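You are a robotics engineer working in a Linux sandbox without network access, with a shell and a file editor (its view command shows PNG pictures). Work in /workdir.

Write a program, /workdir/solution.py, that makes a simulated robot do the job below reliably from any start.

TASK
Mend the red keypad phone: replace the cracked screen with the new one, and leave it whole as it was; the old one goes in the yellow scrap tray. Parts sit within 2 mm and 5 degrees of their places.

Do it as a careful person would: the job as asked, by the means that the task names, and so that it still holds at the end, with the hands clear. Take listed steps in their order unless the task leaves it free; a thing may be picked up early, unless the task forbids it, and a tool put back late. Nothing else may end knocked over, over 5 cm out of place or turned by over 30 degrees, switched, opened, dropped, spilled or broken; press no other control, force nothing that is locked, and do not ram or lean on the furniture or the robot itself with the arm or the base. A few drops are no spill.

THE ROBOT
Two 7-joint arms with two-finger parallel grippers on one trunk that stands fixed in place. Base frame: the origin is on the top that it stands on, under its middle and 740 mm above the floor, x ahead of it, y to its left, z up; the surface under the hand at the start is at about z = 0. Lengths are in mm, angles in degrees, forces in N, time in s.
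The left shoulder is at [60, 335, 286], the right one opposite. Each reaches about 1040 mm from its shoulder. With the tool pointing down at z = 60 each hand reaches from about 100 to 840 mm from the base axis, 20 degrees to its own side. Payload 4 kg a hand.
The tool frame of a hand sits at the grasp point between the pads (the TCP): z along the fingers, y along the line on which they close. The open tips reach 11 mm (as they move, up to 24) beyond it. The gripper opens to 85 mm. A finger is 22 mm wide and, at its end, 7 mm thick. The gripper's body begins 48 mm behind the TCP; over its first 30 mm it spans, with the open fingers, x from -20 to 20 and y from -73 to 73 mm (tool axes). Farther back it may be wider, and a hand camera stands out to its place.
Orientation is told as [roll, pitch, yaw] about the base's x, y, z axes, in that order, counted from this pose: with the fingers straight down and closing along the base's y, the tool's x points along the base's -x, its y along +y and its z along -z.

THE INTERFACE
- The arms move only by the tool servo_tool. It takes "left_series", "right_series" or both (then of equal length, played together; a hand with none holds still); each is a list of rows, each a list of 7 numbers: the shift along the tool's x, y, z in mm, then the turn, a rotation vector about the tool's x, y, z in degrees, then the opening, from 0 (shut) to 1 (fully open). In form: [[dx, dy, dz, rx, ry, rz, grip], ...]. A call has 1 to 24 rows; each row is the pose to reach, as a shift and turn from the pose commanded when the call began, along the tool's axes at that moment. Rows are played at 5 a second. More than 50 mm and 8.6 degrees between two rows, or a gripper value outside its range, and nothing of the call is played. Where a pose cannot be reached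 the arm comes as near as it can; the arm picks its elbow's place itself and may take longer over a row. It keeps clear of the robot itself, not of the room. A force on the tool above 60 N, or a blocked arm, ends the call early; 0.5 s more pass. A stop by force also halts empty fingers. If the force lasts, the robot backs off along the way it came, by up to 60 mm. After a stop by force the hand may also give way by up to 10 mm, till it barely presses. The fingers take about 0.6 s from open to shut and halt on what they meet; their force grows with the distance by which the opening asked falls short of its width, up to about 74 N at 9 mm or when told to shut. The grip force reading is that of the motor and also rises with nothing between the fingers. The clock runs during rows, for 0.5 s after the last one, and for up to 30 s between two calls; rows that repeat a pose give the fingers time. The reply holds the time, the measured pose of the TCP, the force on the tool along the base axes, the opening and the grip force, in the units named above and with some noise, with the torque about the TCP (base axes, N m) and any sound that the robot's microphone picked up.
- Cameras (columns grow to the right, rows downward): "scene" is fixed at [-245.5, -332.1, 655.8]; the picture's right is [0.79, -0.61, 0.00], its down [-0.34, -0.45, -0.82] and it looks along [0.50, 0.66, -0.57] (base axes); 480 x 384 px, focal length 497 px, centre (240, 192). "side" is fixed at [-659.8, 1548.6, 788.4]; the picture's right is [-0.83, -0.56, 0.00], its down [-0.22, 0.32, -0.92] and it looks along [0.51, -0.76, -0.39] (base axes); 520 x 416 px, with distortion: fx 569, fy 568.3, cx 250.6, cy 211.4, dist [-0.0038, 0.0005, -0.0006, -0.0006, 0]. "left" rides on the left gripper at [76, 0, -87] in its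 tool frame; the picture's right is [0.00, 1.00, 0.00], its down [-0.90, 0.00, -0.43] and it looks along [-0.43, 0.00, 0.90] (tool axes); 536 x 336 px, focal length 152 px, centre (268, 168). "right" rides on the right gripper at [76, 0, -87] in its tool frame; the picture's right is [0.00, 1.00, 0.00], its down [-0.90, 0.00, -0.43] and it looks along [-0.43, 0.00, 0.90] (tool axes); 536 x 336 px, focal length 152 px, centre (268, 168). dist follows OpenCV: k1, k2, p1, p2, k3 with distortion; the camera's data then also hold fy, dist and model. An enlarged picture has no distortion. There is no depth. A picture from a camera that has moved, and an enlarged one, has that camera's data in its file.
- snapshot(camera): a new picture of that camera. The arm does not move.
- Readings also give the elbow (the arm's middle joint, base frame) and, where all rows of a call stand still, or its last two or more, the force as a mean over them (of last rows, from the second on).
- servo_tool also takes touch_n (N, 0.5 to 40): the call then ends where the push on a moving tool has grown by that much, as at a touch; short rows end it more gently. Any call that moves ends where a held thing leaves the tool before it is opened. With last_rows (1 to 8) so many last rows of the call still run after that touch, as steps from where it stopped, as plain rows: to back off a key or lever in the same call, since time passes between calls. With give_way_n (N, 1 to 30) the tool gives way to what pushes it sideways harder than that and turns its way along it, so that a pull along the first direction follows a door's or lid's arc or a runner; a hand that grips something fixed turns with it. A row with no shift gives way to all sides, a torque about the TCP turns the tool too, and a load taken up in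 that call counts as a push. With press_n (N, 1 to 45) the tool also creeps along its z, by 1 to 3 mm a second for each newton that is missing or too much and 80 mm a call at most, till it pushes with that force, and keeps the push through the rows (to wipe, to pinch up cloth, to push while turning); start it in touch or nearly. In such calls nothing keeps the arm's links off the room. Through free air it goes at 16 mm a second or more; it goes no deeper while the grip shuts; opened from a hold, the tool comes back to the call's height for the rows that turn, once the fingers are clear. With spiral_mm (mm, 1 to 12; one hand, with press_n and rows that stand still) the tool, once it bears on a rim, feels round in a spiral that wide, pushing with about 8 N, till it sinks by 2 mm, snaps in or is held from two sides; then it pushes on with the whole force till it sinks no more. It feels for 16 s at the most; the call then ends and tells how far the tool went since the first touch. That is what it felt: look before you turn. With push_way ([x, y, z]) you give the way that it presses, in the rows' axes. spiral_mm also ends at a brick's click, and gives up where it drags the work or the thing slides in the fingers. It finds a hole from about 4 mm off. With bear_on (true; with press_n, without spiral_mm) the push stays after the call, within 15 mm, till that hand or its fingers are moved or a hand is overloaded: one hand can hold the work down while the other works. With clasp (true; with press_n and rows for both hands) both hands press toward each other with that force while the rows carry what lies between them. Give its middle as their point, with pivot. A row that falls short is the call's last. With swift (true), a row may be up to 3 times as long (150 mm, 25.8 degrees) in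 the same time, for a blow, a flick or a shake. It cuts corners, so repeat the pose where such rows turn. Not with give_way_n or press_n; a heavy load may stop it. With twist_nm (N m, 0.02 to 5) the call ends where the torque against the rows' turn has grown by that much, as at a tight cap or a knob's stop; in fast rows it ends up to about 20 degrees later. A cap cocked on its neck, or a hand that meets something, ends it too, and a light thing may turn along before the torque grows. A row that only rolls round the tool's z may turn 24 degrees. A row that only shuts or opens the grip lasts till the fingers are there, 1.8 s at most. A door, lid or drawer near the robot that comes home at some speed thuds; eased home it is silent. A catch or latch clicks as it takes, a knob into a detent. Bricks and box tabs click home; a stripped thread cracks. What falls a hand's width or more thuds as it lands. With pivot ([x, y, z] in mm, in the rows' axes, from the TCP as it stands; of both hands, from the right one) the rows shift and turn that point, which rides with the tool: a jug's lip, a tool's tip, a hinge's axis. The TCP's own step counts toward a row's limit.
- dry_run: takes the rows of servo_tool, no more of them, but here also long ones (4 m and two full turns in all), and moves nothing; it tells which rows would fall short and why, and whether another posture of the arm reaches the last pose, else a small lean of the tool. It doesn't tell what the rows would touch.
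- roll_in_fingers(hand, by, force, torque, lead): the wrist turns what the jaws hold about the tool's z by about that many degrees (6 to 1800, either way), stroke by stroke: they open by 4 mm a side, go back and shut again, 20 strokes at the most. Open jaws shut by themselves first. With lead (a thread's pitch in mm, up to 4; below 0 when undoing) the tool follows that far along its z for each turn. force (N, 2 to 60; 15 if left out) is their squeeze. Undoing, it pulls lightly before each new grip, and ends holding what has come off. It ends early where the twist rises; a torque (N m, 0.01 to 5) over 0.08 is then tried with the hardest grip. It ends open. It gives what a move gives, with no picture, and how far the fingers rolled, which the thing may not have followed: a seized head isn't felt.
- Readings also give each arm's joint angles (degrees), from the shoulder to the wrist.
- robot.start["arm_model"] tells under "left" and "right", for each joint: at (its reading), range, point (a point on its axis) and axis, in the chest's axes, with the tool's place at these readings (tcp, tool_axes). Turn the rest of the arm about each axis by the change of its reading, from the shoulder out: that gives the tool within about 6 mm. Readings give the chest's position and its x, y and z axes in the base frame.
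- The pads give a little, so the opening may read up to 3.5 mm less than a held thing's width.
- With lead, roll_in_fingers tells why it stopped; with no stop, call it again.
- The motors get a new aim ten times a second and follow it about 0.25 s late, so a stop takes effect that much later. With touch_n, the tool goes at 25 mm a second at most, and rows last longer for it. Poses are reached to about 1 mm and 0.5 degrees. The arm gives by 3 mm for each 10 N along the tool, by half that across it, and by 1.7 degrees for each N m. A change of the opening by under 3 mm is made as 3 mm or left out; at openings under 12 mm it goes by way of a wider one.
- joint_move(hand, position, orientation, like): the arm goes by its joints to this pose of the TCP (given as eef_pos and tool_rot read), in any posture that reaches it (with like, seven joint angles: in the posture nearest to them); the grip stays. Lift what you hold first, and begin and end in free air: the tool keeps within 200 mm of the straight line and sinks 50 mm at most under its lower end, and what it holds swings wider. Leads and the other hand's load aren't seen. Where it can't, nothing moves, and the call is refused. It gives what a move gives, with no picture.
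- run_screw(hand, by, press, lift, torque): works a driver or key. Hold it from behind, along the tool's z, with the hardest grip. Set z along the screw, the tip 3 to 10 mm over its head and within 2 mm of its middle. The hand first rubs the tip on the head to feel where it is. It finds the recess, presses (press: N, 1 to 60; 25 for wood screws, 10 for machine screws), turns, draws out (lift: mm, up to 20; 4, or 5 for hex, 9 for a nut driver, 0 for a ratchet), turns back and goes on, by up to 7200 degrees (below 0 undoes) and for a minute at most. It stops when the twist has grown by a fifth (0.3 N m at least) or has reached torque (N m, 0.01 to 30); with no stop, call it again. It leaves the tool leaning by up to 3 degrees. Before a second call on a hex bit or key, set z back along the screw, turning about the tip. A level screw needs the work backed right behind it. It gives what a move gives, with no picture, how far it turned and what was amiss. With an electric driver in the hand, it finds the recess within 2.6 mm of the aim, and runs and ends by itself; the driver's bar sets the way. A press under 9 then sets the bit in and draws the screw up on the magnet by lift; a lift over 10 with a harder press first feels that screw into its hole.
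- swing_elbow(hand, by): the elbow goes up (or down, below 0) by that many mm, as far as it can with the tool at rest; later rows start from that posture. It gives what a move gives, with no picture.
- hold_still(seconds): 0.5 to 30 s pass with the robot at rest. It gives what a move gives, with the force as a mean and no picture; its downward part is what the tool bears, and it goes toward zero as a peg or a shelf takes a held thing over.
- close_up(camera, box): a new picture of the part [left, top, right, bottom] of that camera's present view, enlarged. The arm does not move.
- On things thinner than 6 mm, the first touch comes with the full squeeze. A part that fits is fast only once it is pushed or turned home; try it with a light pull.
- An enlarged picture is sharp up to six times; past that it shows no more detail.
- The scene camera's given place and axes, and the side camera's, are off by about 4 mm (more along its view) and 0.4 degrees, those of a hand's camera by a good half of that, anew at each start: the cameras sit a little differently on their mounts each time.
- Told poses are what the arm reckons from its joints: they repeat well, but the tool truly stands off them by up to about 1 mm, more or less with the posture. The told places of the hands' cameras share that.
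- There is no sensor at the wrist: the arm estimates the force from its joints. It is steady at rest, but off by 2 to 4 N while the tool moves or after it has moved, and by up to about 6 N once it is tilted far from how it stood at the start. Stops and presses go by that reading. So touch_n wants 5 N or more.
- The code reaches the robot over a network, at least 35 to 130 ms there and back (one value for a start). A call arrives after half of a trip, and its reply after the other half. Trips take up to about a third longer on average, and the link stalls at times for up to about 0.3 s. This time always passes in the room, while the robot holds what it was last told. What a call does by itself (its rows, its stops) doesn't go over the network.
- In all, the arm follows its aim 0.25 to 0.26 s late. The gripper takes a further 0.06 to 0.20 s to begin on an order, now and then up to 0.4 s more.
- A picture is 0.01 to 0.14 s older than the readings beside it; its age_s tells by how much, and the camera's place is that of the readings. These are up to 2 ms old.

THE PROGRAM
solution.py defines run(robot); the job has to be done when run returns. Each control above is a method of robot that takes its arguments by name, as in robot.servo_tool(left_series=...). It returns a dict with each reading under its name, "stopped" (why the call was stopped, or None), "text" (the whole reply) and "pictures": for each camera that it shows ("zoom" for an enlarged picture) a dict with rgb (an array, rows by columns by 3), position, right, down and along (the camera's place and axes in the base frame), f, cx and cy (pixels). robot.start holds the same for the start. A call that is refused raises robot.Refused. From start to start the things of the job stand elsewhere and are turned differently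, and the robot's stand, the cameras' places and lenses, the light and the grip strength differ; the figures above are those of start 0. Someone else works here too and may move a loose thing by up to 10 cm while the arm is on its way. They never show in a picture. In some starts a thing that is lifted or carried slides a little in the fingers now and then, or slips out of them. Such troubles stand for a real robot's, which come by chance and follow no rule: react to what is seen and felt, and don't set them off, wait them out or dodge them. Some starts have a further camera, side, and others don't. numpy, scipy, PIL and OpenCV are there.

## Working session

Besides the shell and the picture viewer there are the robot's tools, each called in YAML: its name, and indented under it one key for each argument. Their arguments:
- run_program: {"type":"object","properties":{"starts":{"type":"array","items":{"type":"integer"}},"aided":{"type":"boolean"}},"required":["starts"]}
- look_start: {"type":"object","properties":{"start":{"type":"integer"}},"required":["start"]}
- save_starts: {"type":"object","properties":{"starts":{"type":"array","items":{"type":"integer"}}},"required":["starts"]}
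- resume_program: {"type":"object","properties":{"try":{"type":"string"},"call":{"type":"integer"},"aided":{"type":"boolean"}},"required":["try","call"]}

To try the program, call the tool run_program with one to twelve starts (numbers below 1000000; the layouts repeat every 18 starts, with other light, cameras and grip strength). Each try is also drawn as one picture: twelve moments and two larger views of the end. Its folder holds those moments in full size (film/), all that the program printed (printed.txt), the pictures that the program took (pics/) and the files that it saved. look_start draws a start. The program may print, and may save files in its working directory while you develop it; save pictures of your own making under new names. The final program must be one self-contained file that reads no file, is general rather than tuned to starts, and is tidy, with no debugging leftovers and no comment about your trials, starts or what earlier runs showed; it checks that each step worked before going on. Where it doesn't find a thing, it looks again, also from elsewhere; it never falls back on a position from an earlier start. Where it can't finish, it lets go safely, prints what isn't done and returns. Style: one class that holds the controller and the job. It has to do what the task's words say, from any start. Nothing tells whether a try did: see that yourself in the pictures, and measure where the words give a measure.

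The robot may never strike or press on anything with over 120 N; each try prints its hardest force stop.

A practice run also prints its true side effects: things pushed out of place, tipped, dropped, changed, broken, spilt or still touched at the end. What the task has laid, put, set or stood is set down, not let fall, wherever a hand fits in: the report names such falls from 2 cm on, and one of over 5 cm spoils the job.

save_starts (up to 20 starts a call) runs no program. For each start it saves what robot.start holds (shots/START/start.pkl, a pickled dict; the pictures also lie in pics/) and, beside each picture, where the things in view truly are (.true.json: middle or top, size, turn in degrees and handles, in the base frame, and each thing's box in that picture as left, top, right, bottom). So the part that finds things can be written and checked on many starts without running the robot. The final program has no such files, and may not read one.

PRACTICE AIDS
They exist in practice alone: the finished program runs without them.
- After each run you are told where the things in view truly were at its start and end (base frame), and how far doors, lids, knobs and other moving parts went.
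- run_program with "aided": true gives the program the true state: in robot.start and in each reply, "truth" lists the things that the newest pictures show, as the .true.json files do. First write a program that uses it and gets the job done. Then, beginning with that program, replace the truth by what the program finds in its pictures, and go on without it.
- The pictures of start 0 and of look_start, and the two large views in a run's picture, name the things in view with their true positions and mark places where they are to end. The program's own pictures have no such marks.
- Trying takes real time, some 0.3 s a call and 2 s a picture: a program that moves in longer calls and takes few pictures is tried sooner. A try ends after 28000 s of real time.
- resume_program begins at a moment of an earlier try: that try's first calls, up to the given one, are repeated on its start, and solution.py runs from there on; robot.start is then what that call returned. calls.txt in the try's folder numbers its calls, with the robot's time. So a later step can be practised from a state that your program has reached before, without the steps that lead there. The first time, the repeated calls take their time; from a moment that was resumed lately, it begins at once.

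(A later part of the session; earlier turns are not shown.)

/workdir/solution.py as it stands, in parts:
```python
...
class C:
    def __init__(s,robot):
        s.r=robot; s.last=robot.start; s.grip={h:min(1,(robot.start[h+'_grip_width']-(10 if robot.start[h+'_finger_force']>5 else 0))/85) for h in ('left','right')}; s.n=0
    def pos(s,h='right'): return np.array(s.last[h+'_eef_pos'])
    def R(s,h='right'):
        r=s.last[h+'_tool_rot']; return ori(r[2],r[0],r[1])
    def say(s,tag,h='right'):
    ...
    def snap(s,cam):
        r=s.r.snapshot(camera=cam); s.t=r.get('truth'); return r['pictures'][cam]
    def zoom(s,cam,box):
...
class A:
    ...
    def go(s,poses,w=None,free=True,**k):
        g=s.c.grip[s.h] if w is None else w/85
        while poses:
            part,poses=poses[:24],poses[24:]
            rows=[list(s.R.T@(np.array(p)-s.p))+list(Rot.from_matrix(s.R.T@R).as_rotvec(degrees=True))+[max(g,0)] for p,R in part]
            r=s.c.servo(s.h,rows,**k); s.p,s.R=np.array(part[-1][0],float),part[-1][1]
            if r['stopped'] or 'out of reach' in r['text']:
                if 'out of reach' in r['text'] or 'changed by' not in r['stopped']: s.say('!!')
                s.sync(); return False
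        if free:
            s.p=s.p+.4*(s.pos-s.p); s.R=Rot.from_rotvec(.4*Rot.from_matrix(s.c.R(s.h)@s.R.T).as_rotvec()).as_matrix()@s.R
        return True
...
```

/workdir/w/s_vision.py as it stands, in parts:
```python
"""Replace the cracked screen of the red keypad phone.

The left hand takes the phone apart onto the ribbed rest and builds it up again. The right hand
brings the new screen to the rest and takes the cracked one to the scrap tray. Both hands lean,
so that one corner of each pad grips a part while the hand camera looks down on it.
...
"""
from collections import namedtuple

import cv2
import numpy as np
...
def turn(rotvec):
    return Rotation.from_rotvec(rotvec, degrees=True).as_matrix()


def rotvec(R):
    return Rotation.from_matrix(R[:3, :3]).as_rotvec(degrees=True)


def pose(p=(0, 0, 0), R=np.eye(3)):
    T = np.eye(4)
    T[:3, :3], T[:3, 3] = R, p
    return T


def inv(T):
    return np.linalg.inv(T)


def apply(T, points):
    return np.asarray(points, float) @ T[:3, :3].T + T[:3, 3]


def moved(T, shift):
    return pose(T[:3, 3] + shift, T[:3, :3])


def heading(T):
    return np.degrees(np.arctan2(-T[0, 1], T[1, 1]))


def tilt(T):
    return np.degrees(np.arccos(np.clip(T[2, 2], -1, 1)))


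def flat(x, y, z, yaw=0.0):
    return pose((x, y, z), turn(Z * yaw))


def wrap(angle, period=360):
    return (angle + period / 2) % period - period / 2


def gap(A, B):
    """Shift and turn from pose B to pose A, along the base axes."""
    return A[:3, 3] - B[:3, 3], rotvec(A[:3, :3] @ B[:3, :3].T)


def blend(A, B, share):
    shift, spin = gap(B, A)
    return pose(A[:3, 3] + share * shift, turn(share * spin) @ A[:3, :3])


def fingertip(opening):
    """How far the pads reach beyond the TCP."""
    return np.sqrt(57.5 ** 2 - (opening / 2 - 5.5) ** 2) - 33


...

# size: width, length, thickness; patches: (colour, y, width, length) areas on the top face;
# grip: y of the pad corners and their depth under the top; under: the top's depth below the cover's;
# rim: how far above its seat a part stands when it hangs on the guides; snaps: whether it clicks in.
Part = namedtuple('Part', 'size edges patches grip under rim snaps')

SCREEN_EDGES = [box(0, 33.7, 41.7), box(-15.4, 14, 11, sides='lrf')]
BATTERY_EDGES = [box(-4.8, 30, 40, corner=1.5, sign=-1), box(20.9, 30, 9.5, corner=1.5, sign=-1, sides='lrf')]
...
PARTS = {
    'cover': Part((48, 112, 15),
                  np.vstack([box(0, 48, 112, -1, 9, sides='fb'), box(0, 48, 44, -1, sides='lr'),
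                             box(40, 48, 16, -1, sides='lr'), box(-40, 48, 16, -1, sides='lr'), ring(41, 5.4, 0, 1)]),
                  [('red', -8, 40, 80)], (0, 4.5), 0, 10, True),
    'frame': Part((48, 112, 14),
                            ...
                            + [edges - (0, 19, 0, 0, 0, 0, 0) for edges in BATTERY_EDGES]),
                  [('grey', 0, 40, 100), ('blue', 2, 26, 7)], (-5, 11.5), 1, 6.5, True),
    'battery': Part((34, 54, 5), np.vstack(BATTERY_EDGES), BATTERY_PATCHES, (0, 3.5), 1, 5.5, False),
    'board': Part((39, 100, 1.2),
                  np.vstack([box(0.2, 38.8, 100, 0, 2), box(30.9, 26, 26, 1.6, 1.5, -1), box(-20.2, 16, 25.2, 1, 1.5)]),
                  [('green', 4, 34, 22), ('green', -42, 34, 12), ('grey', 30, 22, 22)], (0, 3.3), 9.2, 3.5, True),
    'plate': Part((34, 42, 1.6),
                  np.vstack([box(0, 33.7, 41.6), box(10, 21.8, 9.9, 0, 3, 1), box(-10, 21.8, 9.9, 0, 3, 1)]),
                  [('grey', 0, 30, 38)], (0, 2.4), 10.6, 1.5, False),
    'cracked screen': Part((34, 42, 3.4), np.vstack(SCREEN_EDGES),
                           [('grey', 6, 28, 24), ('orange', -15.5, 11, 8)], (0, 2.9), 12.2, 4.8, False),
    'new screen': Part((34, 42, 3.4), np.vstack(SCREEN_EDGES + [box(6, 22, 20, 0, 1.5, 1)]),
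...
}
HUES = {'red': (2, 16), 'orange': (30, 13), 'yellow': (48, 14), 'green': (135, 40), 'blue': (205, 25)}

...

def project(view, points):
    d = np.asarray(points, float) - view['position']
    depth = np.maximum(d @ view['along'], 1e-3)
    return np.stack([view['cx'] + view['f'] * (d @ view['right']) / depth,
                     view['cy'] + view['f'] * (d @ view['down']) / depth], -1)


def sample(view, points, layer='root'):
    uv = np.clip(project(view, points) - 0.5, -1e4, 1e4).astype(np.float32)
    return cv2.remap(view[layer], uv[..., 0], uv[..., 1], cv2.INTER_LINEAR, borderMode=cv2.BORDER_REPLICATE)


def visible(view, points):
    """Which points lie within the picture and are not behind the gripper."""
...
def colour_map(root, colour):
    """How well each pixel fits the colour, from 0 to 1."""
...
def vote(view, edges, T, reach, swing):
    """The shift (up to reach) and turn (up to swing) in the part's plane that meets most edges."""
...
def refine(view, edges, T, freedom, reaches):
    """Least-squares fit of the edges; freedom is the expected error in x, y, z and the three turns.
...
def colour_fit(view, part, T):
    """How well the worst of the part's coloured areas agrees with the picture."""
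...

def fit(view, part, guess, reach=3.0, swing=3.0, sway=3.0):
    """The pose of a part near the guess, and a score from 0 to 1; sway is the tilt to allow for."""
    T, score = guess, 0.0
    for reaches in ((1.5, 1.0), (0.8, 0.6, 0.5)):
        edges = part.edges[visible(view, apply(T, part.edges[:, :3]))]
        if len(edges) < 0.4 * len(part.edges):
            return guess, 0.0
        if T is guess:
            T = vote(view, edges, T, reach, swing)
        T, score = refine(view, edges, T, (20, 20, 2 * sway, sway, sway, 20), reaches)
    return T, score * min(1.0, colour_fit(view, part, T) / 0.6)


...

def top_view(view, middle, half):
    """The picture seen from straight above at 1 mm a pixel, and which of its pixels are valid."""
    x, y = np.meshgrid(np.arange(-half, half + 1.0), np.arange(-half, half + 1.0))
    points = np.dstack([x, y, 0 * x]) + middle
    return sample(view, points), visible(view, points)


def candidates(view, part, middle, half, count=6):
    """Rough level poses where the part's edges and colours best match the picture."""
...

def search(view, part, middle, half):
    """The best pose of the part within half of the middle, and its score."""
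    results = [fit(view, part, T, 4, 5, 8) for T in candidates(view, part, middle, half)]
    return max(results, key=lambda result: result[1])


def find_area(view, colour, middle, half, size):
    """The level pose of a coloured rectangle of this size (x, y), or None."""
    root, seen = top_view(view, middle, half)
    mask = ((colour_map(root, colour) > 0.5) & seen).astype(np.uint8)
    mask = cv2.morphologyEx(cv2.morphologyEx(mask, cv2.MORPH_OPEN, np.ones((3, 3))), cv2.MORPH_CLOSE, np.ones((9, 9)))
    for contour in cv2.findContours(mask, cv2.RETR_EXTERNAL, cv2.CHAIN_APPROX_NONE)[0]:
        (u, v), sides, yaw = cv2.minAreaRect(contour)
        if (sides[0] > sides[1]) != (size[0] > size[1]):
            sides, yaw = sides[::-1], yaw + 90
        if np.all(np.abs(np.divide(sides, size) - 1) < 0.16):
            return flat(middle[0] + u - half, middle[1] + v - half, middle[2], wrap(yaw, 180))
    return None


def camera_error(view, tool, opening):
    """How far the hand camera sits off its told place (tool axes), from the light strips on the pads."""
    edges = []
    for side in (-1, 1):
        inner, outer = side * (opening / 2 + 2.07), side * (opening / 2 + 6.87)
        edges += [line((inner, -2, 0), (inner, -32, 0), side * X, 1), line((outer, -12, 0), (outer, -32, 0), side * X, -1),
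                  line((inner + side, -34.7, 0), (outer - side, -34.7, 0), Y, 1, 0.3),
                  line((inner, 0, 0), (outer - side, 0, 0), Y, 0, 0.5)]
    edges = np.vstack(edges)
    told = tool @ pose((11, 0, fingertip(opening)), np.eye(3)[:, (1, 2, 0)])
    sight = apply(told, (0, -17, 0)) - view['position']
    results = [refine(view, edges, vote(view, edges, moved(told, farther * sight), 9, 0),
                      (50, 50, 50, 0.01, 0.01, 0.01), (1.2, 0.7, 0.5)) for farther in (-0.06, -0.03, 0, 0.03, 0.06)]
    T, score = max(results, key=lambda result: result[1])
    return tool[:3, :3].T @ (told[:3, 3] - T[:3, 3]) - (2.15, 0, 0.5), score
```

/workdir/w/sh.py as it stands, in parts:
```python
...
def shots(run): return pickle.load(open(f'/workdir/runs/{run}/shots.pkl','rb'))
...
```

View /workdir/w/a.png

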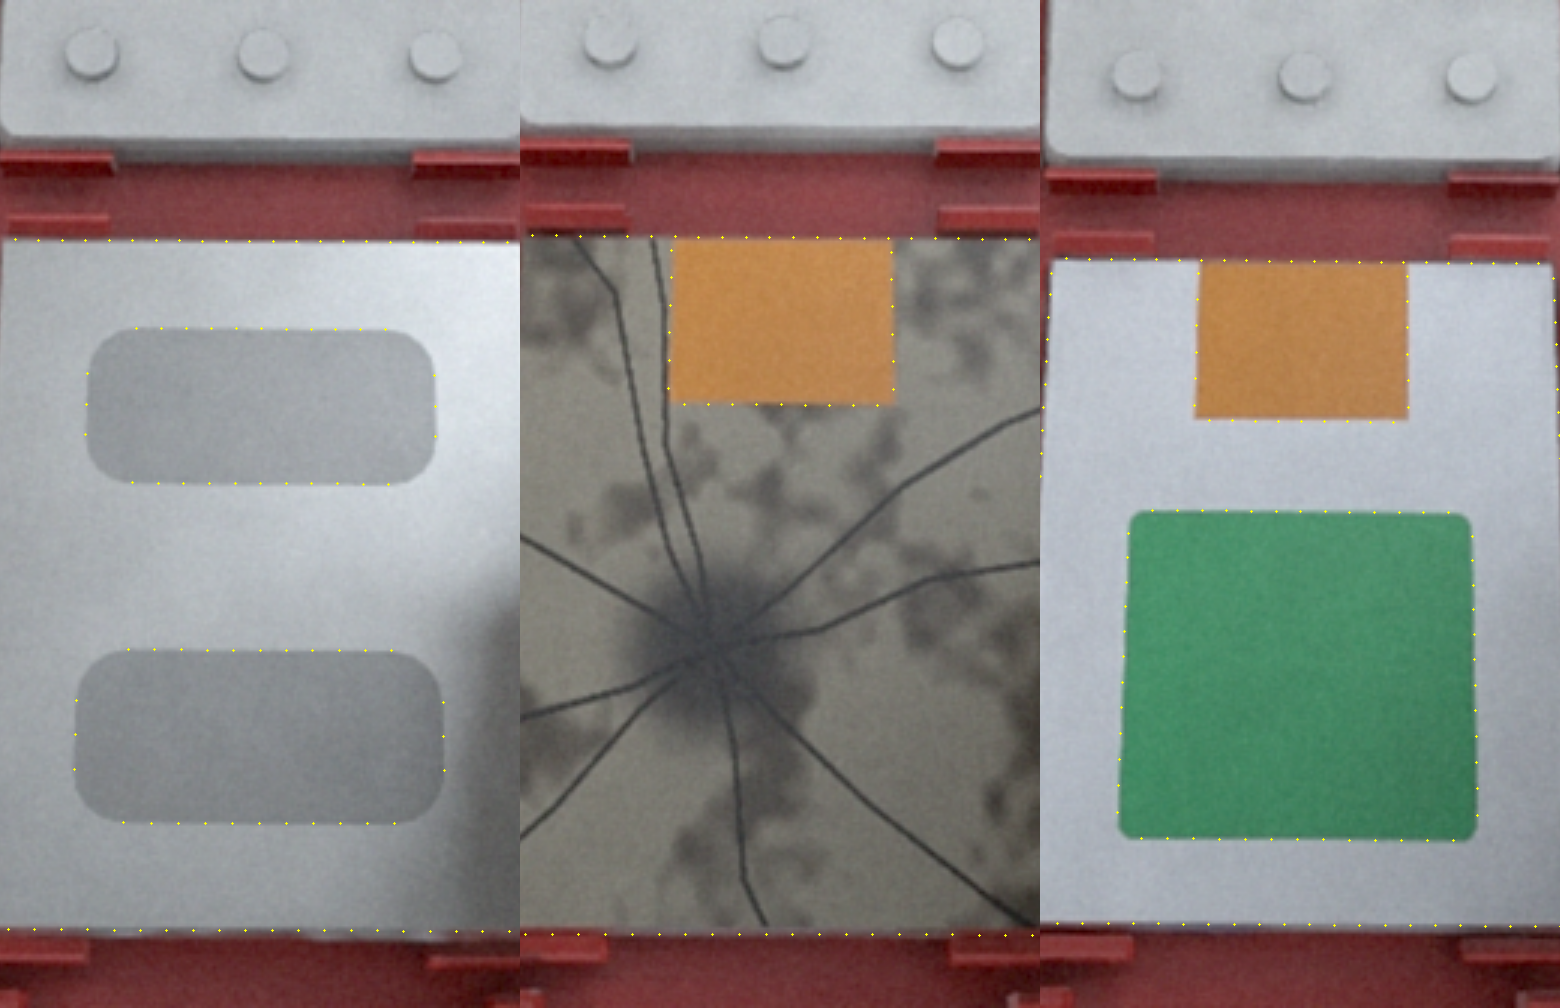

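```bash
cd /workdir/w; python3 - <<'E'
s=open('s_vision.py').read()
# pixel-aware fit
old=s[s.index("def fit(view, part"):s.index("def top_view")]
new='''def fit(view, part, guess, reach=4.0, swing=4.0, sway=4.0):
    """The pose of a part near the guess, and a score from 0 to 1; sway is the tilt to allow for."""
    grain = max(1.0, np.linalg.norm(guess[:3, 3] - view['position']) / view['f'] / 0.5)
    T, score = guess, 0.0
    for reaches in ((1.5, 1.0), (0.8, 0.6, 0.5)):
        edges = part.edges[visible(view, apply(T, part.edges[:, :3]))]
        if len(edges) < 0.4 * len(part.edges):
            return guess, 0.0
        if T is guess:
            T = vote(view, edges, T, reach, swing)
        T, score = refine(view, edges, T, (20, 20, 2 * sway, sway, sway, 20), grain * np.array(reaches))
    return T, score * min(1.0, colour_fit(view, part, T) / 0.6)


def best_of(results):
    return max(results, key=lambda result: result[1])


def fit_widely(view, part, guess):
    """As fit, for a part that may lie askew or higher than thought."""
    sight = guess[:3, 3] - view['position']
    best = (guess, 0.0)
    for nearer in (0, 0.06, -0.06):
        for lean in ((0, 0), (14, 0), (-14, 0), (0, 16), (0, -16), (28, 0), (-28, 0), (0, 32), (0, -32)):
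            tried = moved(guess, -nearer * sight) @ pose(R=turn((*lean, 0)))
            best = best_of([best, fit(view, part, tried, 7, 8, 8)])
            if best[1] > SURE:
                return best
    return best_of([best, fit(view, part, best[0], 2, 3, 8)])


'''
s=s.replace(old,new)
old=s[s.index("def search(view"):s.index("def camera_error")]
new='''def search(view, part, middle, half):
    """The best pose of the part within half of the middle, and its score."""
    best = (None, 0.0)
    for guess in candidates(view, part, middle, half):
        T, score = fit_widely(view, part, guess)
        if tilt(T) < 50 and -6 < T[2, 3] < 55:
            best = best_of([best, (T, score)])
        if best[1] > SURE:
            break
    return best


def find_areas(view, colour, middle, half, size):
    """Level poses of the rectangles of this colour and size (x, y), the nearest to the middle first."""
    root, seen = top_view(view, middle, half)
    mask = ((colour_map(root, colour) > 0.5) & seen).astype(np.uint8)
    mask = cv2.morphologyEx(cv2.morphologyEx(mask, cv2.MORPH_OPEN, np.ones((3, 3))), cv2.MORPH_CLOSE, np.ones((9, 9)))
    areas = []
    for contour in cv2.findContours(mask, cv2.RETR_EXTERNAL, cv2.CHAIN_APPROX_NONE)[0]:
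        (u, v), sides, yaw = cv2.minAreaRect(contour)
        if (sides[0] > sides[1]) != (size[0] > size[1]):
            sides, yaw = sides[::-1], yaw + 90
        if all(0.88 < ratio < 1.35 for ratio in np.divide(sides, size)):
            areas.append(flat(middle[0] + u - half, middle[1] + v - half, middle[2], wrap(yaw, 180)))
    return sorted(areas, key=lambda T: np.linalg.norm(T[:3, 3] - middle))


'''
s=s.replace(old,new)
s=s.replace("    T, score = max(results, key=lambda result: result[1])\n    return tool","    T, score = best_of(results)\n    return tool")
s=s.replace("HUES = {","SURE, FOUND = 0.88, 0.68\nHUES = {")
old=s[s.index("# size: width"):s.index("SCREEN_EDGES =")]
new='''# size: width, length, thickness; patches: (colour, y, width, length) areas on the top face;
# grip: y of the pad corners and their depth under the top; seat: its place from the cover's top;
# rim: how far above its seat it stands when it hangs on the guides; snaps: whether it clicks in.
Part = namedtuple('Part', 'size edges patches grip seat rim snaps')

'''
s=s.replace(old,new)
s=s.replace("(0, 4.5), 0, 10, True","(0, 4.5), (0, 0, 0), 10, True").replace("(-5, 11.5), 1, 6.5, True","(-5, 11.5), (0, 0, -1), 6.5, True").replace("(0, 3.5), 1, 5.5, False","(0, 3.5), (0, -19, -1), 5.5, False")
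s=s.replace("(0, 3.3), 9.2, 3.5, True","(0, 3.3), (0, 0, -9.2), 3.5, True").replace("(0, 2.4), 10.6, 1.5, False","(0, 2.5), (0, 26, -10.6), 1.5, False").replace("(0, 2.9), 12.2, 4.8, False","(0, 3.2), (0, 26, -12.2), 4.8, False")
open('s_vision.py','w').write(s)
E
cat > s_job.py <<'E'


# ---------------------------------------------------------------- hands

SIDE = {'left': 1, 'right': -1}
# Tool place, swivel and lean by which each hand comes from its start to its lookout over the bench.
WAY_IN = {'left': [((400, 620, 300), 0, 0), ((260, 640, 220), 70, 30), ((165, 640, 170), 90, 50)],
          'right': [((330, 0, 280), 45, 15), ((260, 100, 170), 90, 50)]}


def leaning(hand, swivel=90, lean=50):
    return turn(-X * SIDE[hand] * lean) @ turn(Z * SIDE[hand] * swivel) @ np.diag([-1.0, 1.0, -1.0])


def pad_corner(opening):
    """The low corner of the pads of a leaning hand, in the tool frame."""
    return pose((-11, 0, fingertip(opening)))


def within_lean(tool, opening):
    """The tool pose, turned about its pad corners so that the gripper's body stays off the bench."""
    lean = np.degrees(np.arctan2(tool[2, 0], -tool[2, 2]))
    return tool @ pad_corner(opening) @ pose(R=turn(Y * (np.clip(lean, 36, 57) - lean))) @ inv(pad_corner(opening))


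def reach_for(hand, T, spot, opening):
    """The tool pose that has the pad corners at this spot of a thing."""
    return within_lean(T @ pose(spot, leaning(hand)) @ inv(pad_corner(opening)), opening)


def lattice(width, length, z=0.0):
    return np.array([(x * width, y * length, z) for x in np.linspace(-0.5, 0.5, 5) for y in np.linspace(-0.5, 0.5, 7)])


# ---------------------------------------------------------------- the job

STACK = ('cover', 'frame', 'board', 'plate', 'cracked screen')
FIXTURES = {'rest': (290, 150), 'jig': (72, 170), 'tray': (120, 100), 'stand': (90, 80)}
REST_TOP, PHONE_TOP, JIG_TOP, TRAY_TOP, TRAY_FLOOR = 11, 32, 25, 25, 4
# Where the parts are laid out, from the middle of the rest.
SLOTS = {'cover': (-103, 0), 'frame': (-38, -5), 'board': (22, 7.5), 'plate': (73, 37.5),
         'cracked screen': (117, 0), 'new screen': (73, -37.5)}
# Points, from the phone, by which the hands pass the jig and the robot's own column.
LANES = {'left': [(0, 110, 0)], 'right': [(80, -110, 0), (80, 110, 0)]}
NUDGES = ((0, 0), (0, 0), (0, 0.45), (0, -0.45), (0.4, 0), (-0.4, 0), (0, 0.9), (0, -0.9))
TRIES = 6


class PhoneRepair:
    """Controller for both hands, and the repair itself. A step that can't be done raises RuntimeError."""

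    def __init__(self, robot):
        self.robot, self.reply = robot, robot.start
        self.aim = {hand: self.tool(hand) for hand in SIDE}
        self.asked = {hand: 85.0 for hand in SIDE}
        self.mount = {hand: inv(self.tool(hand)) @ camera_pose(robot.start['pictures'][hand]) for hand in SIDE}
        self.camera_shift = {hand: np.zeros(3) for hand in SIDE}
        self.phone = None       # pose of the cover's top on the whole phone
        self.places = {}        # last known poses of the parts and fixtures
        self.trail = []         # where the part last picked up has been
        self.holding = None     # (hand, name) of the part in the fingers
        self.in_hand = None     # its pose in the tool frame
        self.clicked = False

    # -------- moving

    def tool(self, hand):
        R = Rotation.from_euler('xyz', self.reply[hand + '_tool_rot'], degrees=True).as_matrix()
        return pose(self.reply[hand + '_eef_pos'], R @ np.diag([-1.0, 1.0, -1.0]))

    def opening(self, hand):
        return self.reply[hand + '_grip_width']

    def series(self, hand, poses):
        steps = [inv(self.aim[hand]) @ T for T in poses]
        return {hand + '_series': [[float(v) for v in (*S[:3, 3], *rotvec(S), self.asked[hand] / 85)] for S in steps]}

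    def play(self, hand, poses, loaded=False, **options):
        """Run through the tool poses; False if that was cut short.

        In free air the aim is drawn toward the measured pose, so that repeated moves close in on their goal.
        """
        for first in range(0, len(poses), 24):
            batch = poses[first:first + 24]
            self.reply = self.robot.servo_tool(**self.series(hand, batch), **options)
            self.clicked |= any(text.startswith('heard') and 'snap' in text for text in self.reply['text'].splitlines())
            if self.reply['stopped'] or 'out of reach' in self.reply['text']:
                self.aim[hand] = self.tool(hand)
                return False
            self.aim[hand] = batch[-1]
        if not loaded:
            self.aim[hand] = blend(self.aim[hand], self.tool(hand), 0.4)
        return True

    def move(self, hand, *goals, step=30.0, **options):
        poses = [self.aim[hand]]
        for goal in goals:
            start = poses[-1]
            shift, spin = gap(goal, start)
            count = int(np.ceil(max(np.linalg.norm(shift) / step, np.linalg.norm(spin) / 8, 1)))
            poses += [blend(start, goal, (i + 1) / count) for i in range(count)]
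        return self.play(hand, poses[1:], **options)

    def rise(self, hand, height, step=10.0):
        return self.move(hand, moved(self.aim[hand], Z * height), step=step)

    def settle(self, hand, goal, tolerance):
        """Come down onto the goal in short hops until the hand stands on it."""
        for _ in range(7):
            if not self.move(hand, moved(goal, Z * 3), moved(goal, Z * 3), goal, step=8):
                return False
            shift, spin = gap(self.tool(hand), goal)
            if np.abs(shift).max() < tolerance and abs(spin[2]) < tolerance:
                break
        return np.abs(shift).max() < 1.5

    def touch(self, hand, depth, force=6):
        """Go down gently; True if something was met on the way."""
        return not self.move(hand, moved(self.aim[hand], -Z * depth), step=1.5, loaded=True, touch_n=force)

    def grip(self, hand, opening):
        self.asked[hand] = opening
        return self.play(hand, [self.aim[hand]], loaded=True)

    def route(self, hand, start, goal, step):
        """Poses from start to goal along the hand's lane."""
        a, b = start[:3, 3], goal[:3, 3]
        lane = [p for p in apply(self.phone, LANES[hand]) if min(a[1], b[1]) + 10 < p[1] < max(a[1], b[1]) - 10]
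        points = np.array([a, *sorted(lane, key=lambda p: abs(p[1] - a[1])), b])[:, :2]
        far = np.r_[0, np.cumsum(np.linalg.norm(np.diff(points, axis=0), axis=1) + 1e-6)]
        count = int(np.ceil(max(far[-1] / step, np.linalg.norm(gap(goal, start)[1]) / 5)))
        poses = [blend(start, goal, i / count) for i in range(count + 1)]
        for i, T in enumerate(poses):
            T[:2, 3] = [np.interp(far[-1] * i / count, far, column) for column in points.T]
        return poses

    def travel(self, hand, goal, opening):
        """Take the empty hand to a tool pose, over everything on the bench."""
        self.asked[hand] = opening
        poses = []
        if np.linalg.norm(gap(goal, self.aim[hand])[0][:2]) > 15:
            poses = [moved(T, Z * max(0, 76 - T[2, 3])) for T in self.route(hand, self.aim[hand], goal, 29)]
        return self.move(hand, *poses, goal, step=35)

    def withdraw(self, hand):
        place, swivel, lean = WAY_IN[hand][-1]
        self.travel(hand, pose(place, leaning(hand, swivel, lean)), 60)

    # -------- looking

    def view(self, hand, picture):
        tool = self.tool(hand)
        view = dict(picture, tool=tool, opening=self.opening(hand))
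        view['position'] = picture['position'] + tool[:3, :3] @ self.camera_shift[hand]
        view['root'] = np.sqrt(picture['rgb'].astype(np.float32) / 255)
        return view

    def look(self, hand, points=None):
        """A new view from the hand's camera, enlarged to just show the points."""
        if points is not None:
            camera, picture = self.tool(hand) @ self.mount[hand], self.robot.start['pictures'][hand]
            uv = project(dict(picture, position=camera[:3, 3], right=camera[:3, 0], down=camera[:3, 1],
                              along=camera[:3, 2]), points)
            whole = np.array(picture['rgb'].shape[1::-1])
            low, high = np.clip([uv.min(0), uv.max(0)], 0, whole)
            share = max(((high - low) / whole).max(), 1 / 6)
            if share < 0.9:
                corner = np.clip((low + high - share * whole) / 2, 0, (1 - share) * whole)
                box_ = [int(v) for v in (*corner, *(corner + share * whole))]
                return self.view(hand, self.robot.close_up(camera=hand, box=box_)['pictures']['zoom'])
        return self.view(hand, self.robot.snapshot(camera=hand)['pictures'][hand])

    def measure(self, hand, name, guess):
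        """The pose of a part near the guess, or None. It keeps the guess's height and tilt if the picture agrees."""
        part = PARTS[name]
        view = self.look(hand, apply(guess, lattice(part.size[0] + 18, part.size[1] + 18)))
        T, score = fit(view, part, guess)
        if score < SURE:
            T, score = best_of([(T, score), fit_widely(view, part, guess)])
        if score < FOUND:
            return None
        shift, spin = gap(T, guess)
        if np.hypot(*spin[:2]) < 1 + 55 / part.size[1]:
            level = pose(T[:3, 3] - Z * shift[2] * (abs(shift[2]) < 1.5), turn(Z * spin[2]) @ guess[:3, :3])
            T = fit(view, part, level, 1, 1, 0.01)[0]
        return T

    def ground(self, points, but):
        """The height of the highest thing under the points."""
        tops = [0.0]
        for name, T in self.places.items():
            size = FIXTURES[name] if name in FIXTURES else PARTS[name].size[:2]
            if name != but and (np.abs(apply(inv(T), points)[:, :2]) < np.divide(size, 2) + 4).all(1).any():
                tops.append(apply(T, lattice(*size))[:, 2].max())
        return max(tops)

    def survey_from(self, hand, spot, half):
        """A view of the bench round a spot, from behind and above it."""
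        self.travel(hand, reach_for(hand, flat(*spot[:2], 85), Y * 45 * SIDE[hand], 85), 85)
        return self.look(hand, lattice(2 * half, 2 * half) + spot)

    def find(self, hand, name, spots):
        """Search for a part round these spots, then farther afield."""
        part = PARTS[name]
        for aside in ((0, 0), (45, 25), (-45, -25), (0, 100), (0, -100)):
            for spot in spots:
                spot = np.array([*np.add(spot[:2], aside), 0])
                spot[2] = min(self.ground([spot], name), 15) + part.size[2]
                T, score = search(self.survey_from(hand, spot, 100), part, spot, 115)
                if score > FOUND:
                    if name == 'plate' and abs(heading(T)) > 90:
                        T = T @ flat(0, 0, 0, 180)
                    self.places[name] = pose(T[:3, 3], T[:3, :3] if tilt(T) > 5 else turn(Z * heading(T)))
                    return
        raise RuntimeError(f'the {name} was not found')

    def hover(self, hand, name):
        """Stand with open fingers above the part's last known place; True if it is seen there."""
        part = PARTS[name]
        for _ in range(3):
            guess = self.places[name]
            above = reach_for(hand, guess, (0, part.grip[0], 0), part.size[0])
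            self.travel(hand, moved(above, Z * (16 + part.size[0] * abs(guess[2, 0]) / 2)), part.size[0] + 10)
            T = self.measure(hand, name, guess)
            if T is None:
                return False
            self.places[name] = T
            if np.linalg.norm(gap(T, guess)[0]) < 4:
                break
        return True

    def locate(self, hand, name):
        """Hover above the part, wherever it has got to."""
        for _ in range(3):
            if self.hover(hand, name):
                return self.places[name]
            self.find(hand, name, [self.places[name][:3, 3]] + self.trail[::-1])
        raise RuntimeError(f'the {name} was not seen clearly')

    def tap(self, hand, T, opening=28):
        """How much higher than T the top of a part is felt to be."""
        level = reach_for(hand, T, (0, 0, 0), opening)
        self.asked[hand] = opening
        self.move(hand, moved(level, Z * 9), moved(level, Z * 4), step=4)
        self.touch(hand, 9)
        height = self.tool(hand)[2, 3] - level[2, 3]
        self.move(hand, moved(level, Z * 7))
        return height

    # -------- handling parts

    def seat(self, name):
        return self.phone @ pose(PARTS[name].seat)

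    def slot(self, name):
        return self.places['rest'] @ pose((*SLOTS[name], PARTS[name].size[2]))

    def lies_at(self, name, T, tolerance):
        return name in self.places and np.linalg.norm(gap(self.places[name], T)[0]) < tolerance

    def holds(self):
        """Whether the part is still between the pads; it is noted where it was last."""
        hand, name = self.holding
        self.places[name] = self.tool(hand) @ self.in_hand
        return abs(self.opening(hand) - PARTS[name].size[0]) < 3.5

    def gauge(self):
        """Measure how the part sits in the fingers; False if it isn't there."""
        hand, name = self.holding
        T = self.measure(hand, name, self.places[name]) if self.holds() else None
        if T is not None:
            self.places[name], self.in_hand = T, inv(self.tool(hand)) @ T
        return T is not None

    def let_go(self):
        hand, name = self.holding
        self.grip(hand, PARTS[name].size[0] + 9)
        self.holding = None
        self.rise(hand, 18)

    def pick(self, hand, name):
        """Find the part, grip it by its sides and lift it clear."""
        part = PARTS[name]
        width, (y, depth) = part.size[0], part.grip
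        for deeper in (0, 0.2, -0.2, 0.5, 0.9, 1.5):
            T, tolerance, sunk = self.locate(hand, name), 0.4, depth + 2 * abs(deeper)
            self.trail = [T[:3, 3]]
            if name == 'plate' and tilt(T) < 3:
                T = moved(T, Z * self.tap(hand, T))
                if any(self.lies_at(screen, T, 12) for screen in ('cracked screen', 'new screen')):
                    tolerance, sunk = 0.2, 1.7 + deeper / 2
            goal = reach_for(hand, T, (0, y, -sunk), width)
            self.asked[hand] = width + 9
            if tolerance < 0.3:
                self.move(hand, moved(goal, Z * 6))
                arrived = self.settle(hand, goal, tolerance)
            else:
                arrived = self.settle(hand, moved(goal, Z * (sunk + 2.5)), tolerance)
                if arrived:
                    self.touch(hand, sunk + 2.5)
            if not arrived:
                continue
            self.holding, self.in_hand = (hand, name), inv(self.tool(hand)) @ T
            self.grip(hand, width - 11)
            if self.holds():
                snapped = part.snaps and self.lies_at(name, self.seat(name), 3)
                self.rise(hand, 15 if snapped else 8, 0.8 if snapped else 2.0)
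                if self.gauge() and self.places[name][2, 3] > T[2, 3] + 4:
                    return
                if self.holds():
                    self.touch(hand, 16)
            self.places[name] = T
            self.let_go()
        raise RuntimeError(f'the {name} could not be picked up')

    def outline(self, tool):
        """Points on the underside of the held part and of the fingertips, for this tool pose."""
        width, length, thickness = PARTS[self.holding[1]].size
        tips = [(0, side * (width / 2 + 9), 0) for side in (-1, 1)]
        return np.vstack([apply(tool @ self.in_hand, lattice(width, length, -thickness)),
                          apply(tool @ pad_corner(width), tips)])

    def carry(self, goal):
        """Bring the held part low over the bench to just above the goal; False if it slipped out."""
        hand, name = self.holding
        width = PARTS[name].size[0]
        tools = [within_lean(T @ inv(self.in_hand), width) for T in self.route(hand, self.places[name], goal, 12)]
        heights = []
        for tool in tools:
            points = self.outline(tool)
            heights.append(tool[2, 3] + self.ground(points, name) + 6 - points[:, 2].min())
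        index = np.arange(len(tools))
        for i, tool in enumerate(tools):
            tool[2, 3] = np.max(heights - 5.0 * np.maximum(np.abs(index - i) - 1, 0))
        self.trail += [apply(tool, self.in_hand[:3, 3]) for tool in tools[7::7]]
        arrived = self.move(hand, *tools, step=14)
        if not self.holds():
            self.trail = [p for p in self.trail if np.linalg.norm(p - self.trail[0]) + 40
                          < np.linalg.norm(self.places[name][:3, 3] - self.trail[0])]
            self.let_go()
            self.find(hand, name, [self.places[name][:3, 3]] + self.trail[::-1])
            return False
        if not arrived and np.linalg.norm(gap(self.tool(hand), tools[-1])[0]) > 8:
            raise RuntimeError(f'the way for the {name} is blocked')
        return True

    def put_down(self, floor):
        """Lower the held part till it bears on what is under it, and let go."""
        hand, name = self.holding
        for force in (6, 10):
            room = self.outline(self.tool(hand))[:, 2].min() - floor
            if not self.holds() or (self.touch(hand, room + 5, force)
                                    and self.outline(self.tool(hand))[:, 2].min() < floor + 2.5):
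                break
        self.holds()
        T = self.places[name]
        self.places[name] = flat(*T[:2, 3], floor + PARTS[name].size[2], heading(T))
        self.let_go()

    def lay_out(self, hand, name):
        """Bring a part to its slot on the rest."""
        slot = self.slot(name)
        for _ in range(TRIES):
            if self.holding is None:
                self.pick(hand, name)
            if self.carry(slot):
                self.put_down(self.places['rest'][2, 3])
                if tilt(self.locate(hand, name)) < 5 and self.lies_at(name, slot, 10):
                    return
        raise RuntimeError(f'the {name} could not be laid on the rest')

    # -------- building up

    def off_seat(self, name):
        """How far the part's farthest corner is to the side of its seat, and how far its middle is above it."""
        error = inv(self.seat(name)) @ self.places[name]
        points = lattice(*PARTS[name].size[:2])
        return np.abs(apply(error, points) - points)[:, :2].max(), error[2, 3]

    def insert(self, name):
        """Lower the held part between its guides; False if it didn't go in."""
        part, seat = PARTS[name], self.seat(name)
        drift = np.zeros(3)
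        for nudge in NUDGES:
            if not self.gauge():
                return False
            goal = moved(seat @ pose((*nudge, 0)), -drift) @ inv(self.in_hand)
            if not np.allclose(goal, within_lean(goal, part.size[0])):
                return False
            self.settle('left', moved(goal, Z * (part.rim + 2)), 0.25)
            self.touch('left', part.rim + 5)
            if not self.gauge():
                return False
            aside, above = self.off_seat(name)
            if self.clicked or (aside < 1.2 and above < (2.6 if part.snaps else max(1.2, part.rim / 2))):
                return True
            drift += 0.5 * np.clip(gap(self.tool('left'), goal)[0], -0.5, 0.5) * (1, 1, 0)
            self.rise('left', part.rim + 4 - min(above, part.rim), 3)
        return False

    def press(self, limit):
        """Push straight down with the left hand till the part clicks or the force is reached."""
        start, unloaded = self.tool('left'), self.reply['left_ft_force'][2]
        way = -Z + 0.45 * start[:3, 2] * (1, 1, 0)
        for _ in range(20):
            load = self.reply['left_ft_force'][2] - unloaded
            if self.clicked or load > limit or start[2, 3] - self.tool('left')[2, 3] > 3.5:
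                break
            if not self.move('left', moved(self.aim['left'], way * (1.3 if load < limit - 10 else 0.7)), loaded=True):
                break
        self.move('left', self.tool('left'), step=3, loaded=True)

    def press_home(self, name):
        """Press on the part with the fingertips, at its middle and then toward its ends."""
        for y, limit in ((0, 50), (22, 40), (-22, 40), (0, 53)):
            if not self.clicked:
                level = reach_for('left', self.places[name], (0, y, 0), 20)
                self.asked['left'] = 20
                self.move('left', moved(level, Z * 12), moved(level, Z * 5), step=4)
                self.touch('left', 9)
                self.press(limit)
                self.rise('left', 10)

    def install(self, name):
        """Put a part back into the phone, and check by sight and touch that it is home."""
        part, seat = PARTS[name], self.seat(name)
        for _ in range(TRIES):
            self.pick('left', name)
            self.clicked = False
            if not self.carry(seat):
                continue
            if not self.insert(name):
                if self.holds():
                    self.lay_out('left', name)
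                else:
                    self.let_go()
                continue
            if part.snaps:
                self.press(32)
            self.let_go()
            self.locate('left', name)
            if self.off_seat(name)[0] < 1.3 and tilt(self.places[name]) < 3:
                if part.snaps:
                    self.press_home(name)
                if self.tap('left', seat) < 0.7 and (self.clicked or not part.snaps):
                    self.places[name] = seat
                    return
        raise RuntimeError(f'the {name} did not go home')

    # -------- the steps

    def come_in(self, hand):
        """Bring a hand to its lookout, and learn on the way how its camera sits."""
        self.grip(hand, 40)
        calibrated = False
        for place, swivel, lean in WAY_IN[hand]:
            if not calibrated:
                tool = self.tool(hand)
                view = self.look(hand, apply(tool, [(11, y, z) for y in (-45, 45) for z in (-22, 32)]))
                shift, score = camera_error(view, tool, self.opening(hand))
                calibrated = score > 0.55
                self.camera_shift[hand] = shift * calibrated
            self.move(hand, pose(place, leaning(hand, swivel, lean)))

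    def survey(self):
        """Find the rest and the phone, and feel the height of the phone's top."""
        self.come_in('left')
        lookout = self.aim['left']
        self.asked['left'] = 85
        for shift in ((0, 0, 0), (0, -80, 0), (70, 0, 70), (0, -160, 0)):
            self.move('left', moved(lookout, shift))
            view, ahead = self.look('left'), (lookout[:3, 3] - Y * 200) * (1, 1, 0)
            for rest in find_areas(view, 'blue', ahead + Z * 6, 400, FIXTURES['rest'])[:1]:
                self.places['rest'] = moved(rest, Z * (REST_TOP - 6))
            for area in find_areas(view, 'red', ahead + Z * (PHONE_TOP - 4), 400, PARTS['cover'].size[:2])[:3]:
                if self.phone is None:
                    near = self.look('left', apply(area, lattice(110, 170)))
                    T, score = search(near, PARTS['cover'], area[:3, 3] + Z * 4, 80)
                    if score > FOUND and tilt(T) < 10:
                        self.phone = flat(*T[:2, 3], PHONE_TOP, heading(T))
            if 'rest' in self.places and self.phone is not None:
                break
        else:
            raise RuntimeError('the phone or the ribbed rest was not found')
        self.places['cover'] = self.phone
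        T = self.locate('left', 'cover')
        self.phone = flat(*T[:2, 3], T[2, 3] + self.tap('left', T), heading(T))
        self.places['rest'] = moved(self.places['rest'], Z * (self.phone[2, 3] - PHONE_TOP))
        self.places['jig'] = moved(self.phone, Z * (JIG_TOP - PHONE_TOP))
        self.places.update({name: self.seat(name) for name in STACK})

    def take_apart(self):
        for count, name in enumerate(STACK):
            self.trail = []
            if self.hover('left', name) and self.lies_at(name, self.seat(name), 1.5):
                seen = self.places[name] @ inv(pose(PARTS[name].seat))
                self.phone = blend(self.phone, flat(*seen[:2, 3], self.phone[2, 3], heading(seen)), 1 / (count + 1))
            self.lay_out('left', name)
        self.withdraw('left')

    def find_tray(self):
        """Look from where the right hand is; True if the tray is in view."""
        middle = apply(self.phone, (0, -200, 0)) * (1, 1, 0) + Z * TRAY_TOP / 2
        for tray in find_areas(self.look('right'), 'yellow', middle, 350, FIXTURES['tray'])[:1]:
            self.places['tray'] = moved(tray, Z * TRAY_TOP / 2)
            return True
        return False

    def search_tray(self):
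        for shift in ((0, 0, 0), (-70, 0, 0), (0, -80, 30), (-90, -80, 30)):
            place, swivel, lean = WAY_IN['right'][-1]
            self.travel('right', pose(np.add(place, shift), leaning('right', swivel, lean)), 85)
            if self.find_tray():
                return
        raise RuntimeError('the scrap tray was not found')

    def bring_new_screen(self):
        self.come_in('right')
        self.search_tray()
        self.trail = []
        self.find('right', 'new screen', apply(self.phone, [(80, -160, 0), (80, -80, 0)]))
        self.places['stand'] = moved(self.places['new screen'], -Z * PARTS['new screen'].size[2])
        self.lay_out('right', 'new screen')

    def tray_goal(self, name):
        """A pose for the held part on the tray's floor that the right hand can reach."""
        goals = [flat(*self.places['tray'][:2, 3], TRAY_FLOOR + PARTS[name].size[2], yaw) for yaw in (35, 55, 15, 75, 0)]
        for goal in goals:
            poses = self.route('right', moved(self.places[name], Z * 25), moved(goal, Z * 25), 40)[-23:] + [goal]
            series = self.series('right', [T @ inv(self.in_hand) for T in poses])
            if 'every row is in reach' in self.robot.dry_run(**series)['text']:
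                return goal
        return goals[0]

    def scrap(self, name):
        """Set a part down in the tray."""
        for _ in range(TRIES):
            self.pick('right', name)
            near = flat(*apply(self.phone, (50, -150, 0)))
            if not self.carry(near):
                continue
            self.find_tray()
            if not self.carry(self.tray_goal(name)):
                continue
            self.put_down(TRAY_FLOOR)
            T = self.locate('right', name)
            floor = apply(T, lattice(56, 64, -PARTS[name].size[2]))
            view = self.look('right', floor)
            around = floor[visible(view, floor) & (np.abs(lattice(56, 64)) > (20, 24, 1)).any(1)]
            if len(around) and colour_map(sample(view, around[None]), 'yellow').mean() > 0.6:
                self.withdraw('right')
                return
            self.search_tray()
        raise RuntimeError(f'the {name} is not in the tray')

    def give_up(self):
        """Set down what is held and lift the hands clear."""
        if self.holding:
            hand, name = self.holding
            if self.holds():
                self.touch(hand, max(5, self.outline(self.tool(hand))[:, 2].min() + 3))
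            self.let_go()
        for hand in SIDE:
            self.rise(hand, max(0, 110 - self.aim[hand][2, 3]))

    def run(self):
        steps = [('find the phone', self.survey), ('take the phone apart', self.take_apart),
                 ('bring the new screen', self.bring_new_screen),
                 ('scrap the cracked screen', partial(self.scrap, 'cracked screen'))]
        steps += [(f'fit the {name}', partial(self.install, name))
                  for name in ('new screen', 'plate', 'board', 'frame', 'cover')]
        for index, (_, step) in enumerate(steps):
            try:
                self.trail = []
                step()
            except (RuntimeError, self.robot.Refused) as trouble:
                print(f'Stopped: {trouble}. Not done: ' + ', '.join(title for title, _ in steps[index:]) + '.')
                self.give_up()
                return
        self.withdraw('left')
        print('Done: the phone is whole with its new screen, and the cracked one is in the scrap tray.')


def run(robot):
    PhoneRepair(robot).run()
E
python3 - <<'E'
s=open('/workdir/w/s_vision.py').read()
s=s.replace("from collections import namedtuple\n","from collections import namedtuple\nfrom functools import partial\n")
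s=s.replace("def project(view, points):","def camera_pose(picture):\n    return pose(picture['position'], np.transpose([picture['right'], picture['down'], picture['along']]))\n\n\ndef project(view, points):")
open('/workdir/w/s_vision.py','w').write(s)
E
cat > s_dev.py <<'E'


# ---- development logging
import pickle as _pk, traceback as _tb, time as _time
np.set_printoptions(precision=2, suppress=True, linewidth=220)
_KEY={'cover':'red battery cover','frame':'inner frame','board':'keypad board','plate':'backing plate','bare frame':'inner frame'}
def _p(T): return 'None' if T is None else '%s r%s'%(T[:3,3],rotvec(T))
class Dev(PhoneRepair):
    def __init__(s,robot):
        s.f=open('log.txt','w',buffering=1); s.shots=[]; s.truth=None; s.depth=0; s.notes=[]
        for m in ('close_up','snapshot'):
            def wrap_(fn):
                def g(**k):
                    r=fn(**k); s.truth=r.get('truth'); return r
                return g
            try: setattr(robot,m,wrap_(getattr(robot,m)))
            except Exception as e: print('nowrap',e)
        super().__init__(robot)
    def log(s,*a): print('%6.1f'%s.reply['clock'],' '*s.depth,*a,file=s.f)
    def note(s,t): s.notes.append(t); s.log('**',t)
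    def tr(s,name):
        t=[t for t in s.truth or [] if _KEY.get(name,name) in t['name'] and 'centre' in t and (name!='battery' or 'cover' not in t['name'])]
        return 'true %s %s %s'%(t[0]['centre'],t[0]['yaw']+90,t[0]['tilt']) if t else ''
    def play(s,hand,poses,loaded=False,**o):
        ok=super().play(hand,poses,loaded,**o); t=s.reply['text']
        h=[l for l in t.split('\n') if l.startswith('heard')]
        if h: s.log('~',h)
        if not ok and 'changed by as much' not in (s.reply['stopped'] or ''):
            s.log('!!',hand,(s.reply['stopped'] or '')[:110],[l[:200] for l in t.split('\n') if 'out of reach' in l],s.tool(hand)[:3,3],'goal',poses[-1][:3,3]); s.notes.append('!'+(s.reply['stopped'] or 'reach')[-60:][:40])
        return ok
    def view(s,hand,picture):
        v=super().view(hand,picture); d={k:x for k,x in v.items() if k!='root'}; d['rgb']=cv2.imencode('.jpg',v['rgb'],[1,95,cv2.IMWRITE_JPEG_SAMPLING_FACTOR,cv2.IMWRITE_JPEG_SAMPLING_FACTOR_444])[1]
        s.shots.append(dict(v=d,hand=hand,truth=s.truth,clock=s.reply['clock'])); return v
    def measure(s,hand,name,guess):
        T=super().measure(hand,name,guess); sh=s.shots[-1]; sh.update(name=name,guess=guess,T=T)
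        v=dict(sh['v']); v['rgb']=cv2.imdecode(v['rgb'],1); v['root']=np.sqrt(v['rgb'].astype(np.float32)/255)
        F,sc=fit(v,PARTS[name],guess if T is None else T,1,1)
        s.log('measure #%d'%(len(s.shots)-1),name,_p(T),'free %.2f dz %.1f'%(sc,F[2,3]-(guess if T is None else T)[2,3]),'d',None if T is None else gap(T,guess)[0],s.tr(name),'w',s.opening(hand)); return T
    def settle(s,hand,goal,tol):
        t=s.reply['clock']; ok=super().settle(hand,goal,tol); s.log('settle',*gap(s.tool(hand),goal),'%.0fs'%(s.reply['clock']-t)); return ok
    def touch(s,hand,depth,force=6):
        a=s.tool(hand); r=super().touch(hand,depth,force); s.log('touch %.1f'%depth,r,*gap(s.tool(hand),a)); return r
    def press(s,limit):
        a=s.tool('left'); F=[]; m=s.move
        def mv(*x,**k):
            r=m(*x,**k); F.append(s.reply['left_ft_force']); return r
        s.move=mv; super().press(limit); del s.move; s.log('press',s.clicked,F[-2:],gap(s.tool('left'),a)[0])
        if len(F)>1: s.notes.append('p%.0f%s'%(F[-2][2],'' if s.clicked else '-'))
    def off_seat(s,name):
        r=super().off_seat(name); s.log('off_seat',np.array(r),_p(inv(s.seat(name))@s.places[name])); return r
def _wrap(m):
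    def g(s,*a,**k):
        d=[x if isinstance(x,(str,int,float)) else _p(x) if isinstance(x,np.ndarray) and x.shape==(4,4) else '..' for x in a]
        s.log('>',m,*d); s.depth+=1
        try: r=getattr(PhoneRepair,m)(s,*a,**k)
        finally: s.depth-=1
        if m=='find': s.log('< found #%d'%(len(s.shots)-1),_p(s.places[a[1]]),s.tr(a[1])); s.notes.append('find:'+a[1])
        elif m=='come_in': s.log('<',s.camera_shift[a[0]])
        elif m=='find_tray': s.log('<',r,_p(s.places.get('tray')))
        elif m in('survey','take_apart'): s.log('<',_p(s.phone),_p(s.places['rest']))
        elif r is not None: s.log('<',m,_p(r) if isinstance(r,np.ndarray) else r)
        if m in('carry','insert') and not r: s.notes.append(m+' failed')
        return r
    setattr(Dev,m,g)
for _m in 'come_in survey take_apart find pick tap carry put_down lay_out insert press_home install find_tray tray_goal scrap'.split(): _wrap(_m)
def _finish(d):
    print(d.reply['clock'],' '.join(d.notes)); _pk.dump(d.shots,open('views.pkl','wb'))
def run(robot):
    d=Dev(robot)
    try: d.run()
    except Exception: print(_tb.format_exc()[-900:])
    _finish(d)
E
cat > dev.sh <<'E'
#!/bin/bash
cd /workdir/w; cat s_vision.py s_job.py s_dev.py "$@" > ../solution.py; python3 -c "import ast;ast.parse(open('/workdir/solution.py').read())"
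E
cat > fin.sh <<'E'
#!/bin/bash
cd /workdir/w; cat s_vision.py s_job.py > ../solution.py
E
chmod +x dev.sh fin.sh; ./dev.sh; python3 -m pyflakes ../solution.py 2>&1 | head
```

```text
python3.13: No module named pyflakes
```

run_program:
  starts: [3]
  aided: true

```text
start 3: the program ran to its end; ended at 164 s after 117 calls; force stops 0; side effects: none; picture: runs/024_start3/film.png
truly, at the start (base frame, mm): new screen middle [268.0, 199.0, 13.0], turned -69.0 degrees; red faceplate middle [175.0, 340.0, 19.0], turned -90.0 degrees; inner frame middle [175.0, 340.0, 24.0], turned -90.0 degrees; red battery cover middle [175.0, 340.0, 24.0], turned -90.0 degrees; yellow scrap tray top [80.0, 155.0, 4.0], turned -90.0 degrees; keypad phone leaflet middle [479.0, 214.0, 133.0], turned -93.0 degrees; screen rest middle [263.0, 197.0, 6.0], turned -69.0 degrees; ribbed rest middle [155.0, 540.0, 6.0], turned -90.0 degrees; yellow scrap tray middle [80.0, 155.0, 13.0], turned -90.0 degrees
truly, at the end (base frame, mm): key mat middle [175.0, 315.0, 19.0], turned -90.0 degrees; new screen middle [268.0, 199.0, 13.0], turned -69.0 degrees; backing plate middle [228.0, 579.0, 15.0], turned -90.0 degrees; red faceplate middle [175.0, 340.0, 19.0], turned -90.0 degrees; keypad board middle [177.0, 548.0, 12.0], turned -90.0 degrees; inner frame middle [117.0, 537.0, 18.0], turned -90.0 degrees; red battery cover middle [51.0, 542.0, 19.0], turned -90.0 degrees; cracked screen middle [228.0, 579.0, 13.0], turned -90.0 degrees; yellow scrap tray top [80.0, 155.0, 4.0], turned -90.0 degrees; screen rest middle [263.0, 197.0, 6.0], turned -69.0 degrees; yellow scrap tray middle [80.0, 155.0, 13.0], turned -90.0 degrees; ribbed rest middle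 [155.0, 540.0, 6.0], turned -90.0 degrees; keypad phone leaflet middle [479.0, 214.0, 133.0], turned -93.0 degrees
Stopped: the cracked screen could not be picked up. Not done: take the phone apart, bring the new screen, scrap the cracked screen, fit the new screen, fit the plate, fit the board, fit the frame, fit the cover.
164.2 !reach !reach find:cracked screen !reach !reach !reach !reach !reach !reach !reach !reach !reach !reach !reach !reach !reach
```

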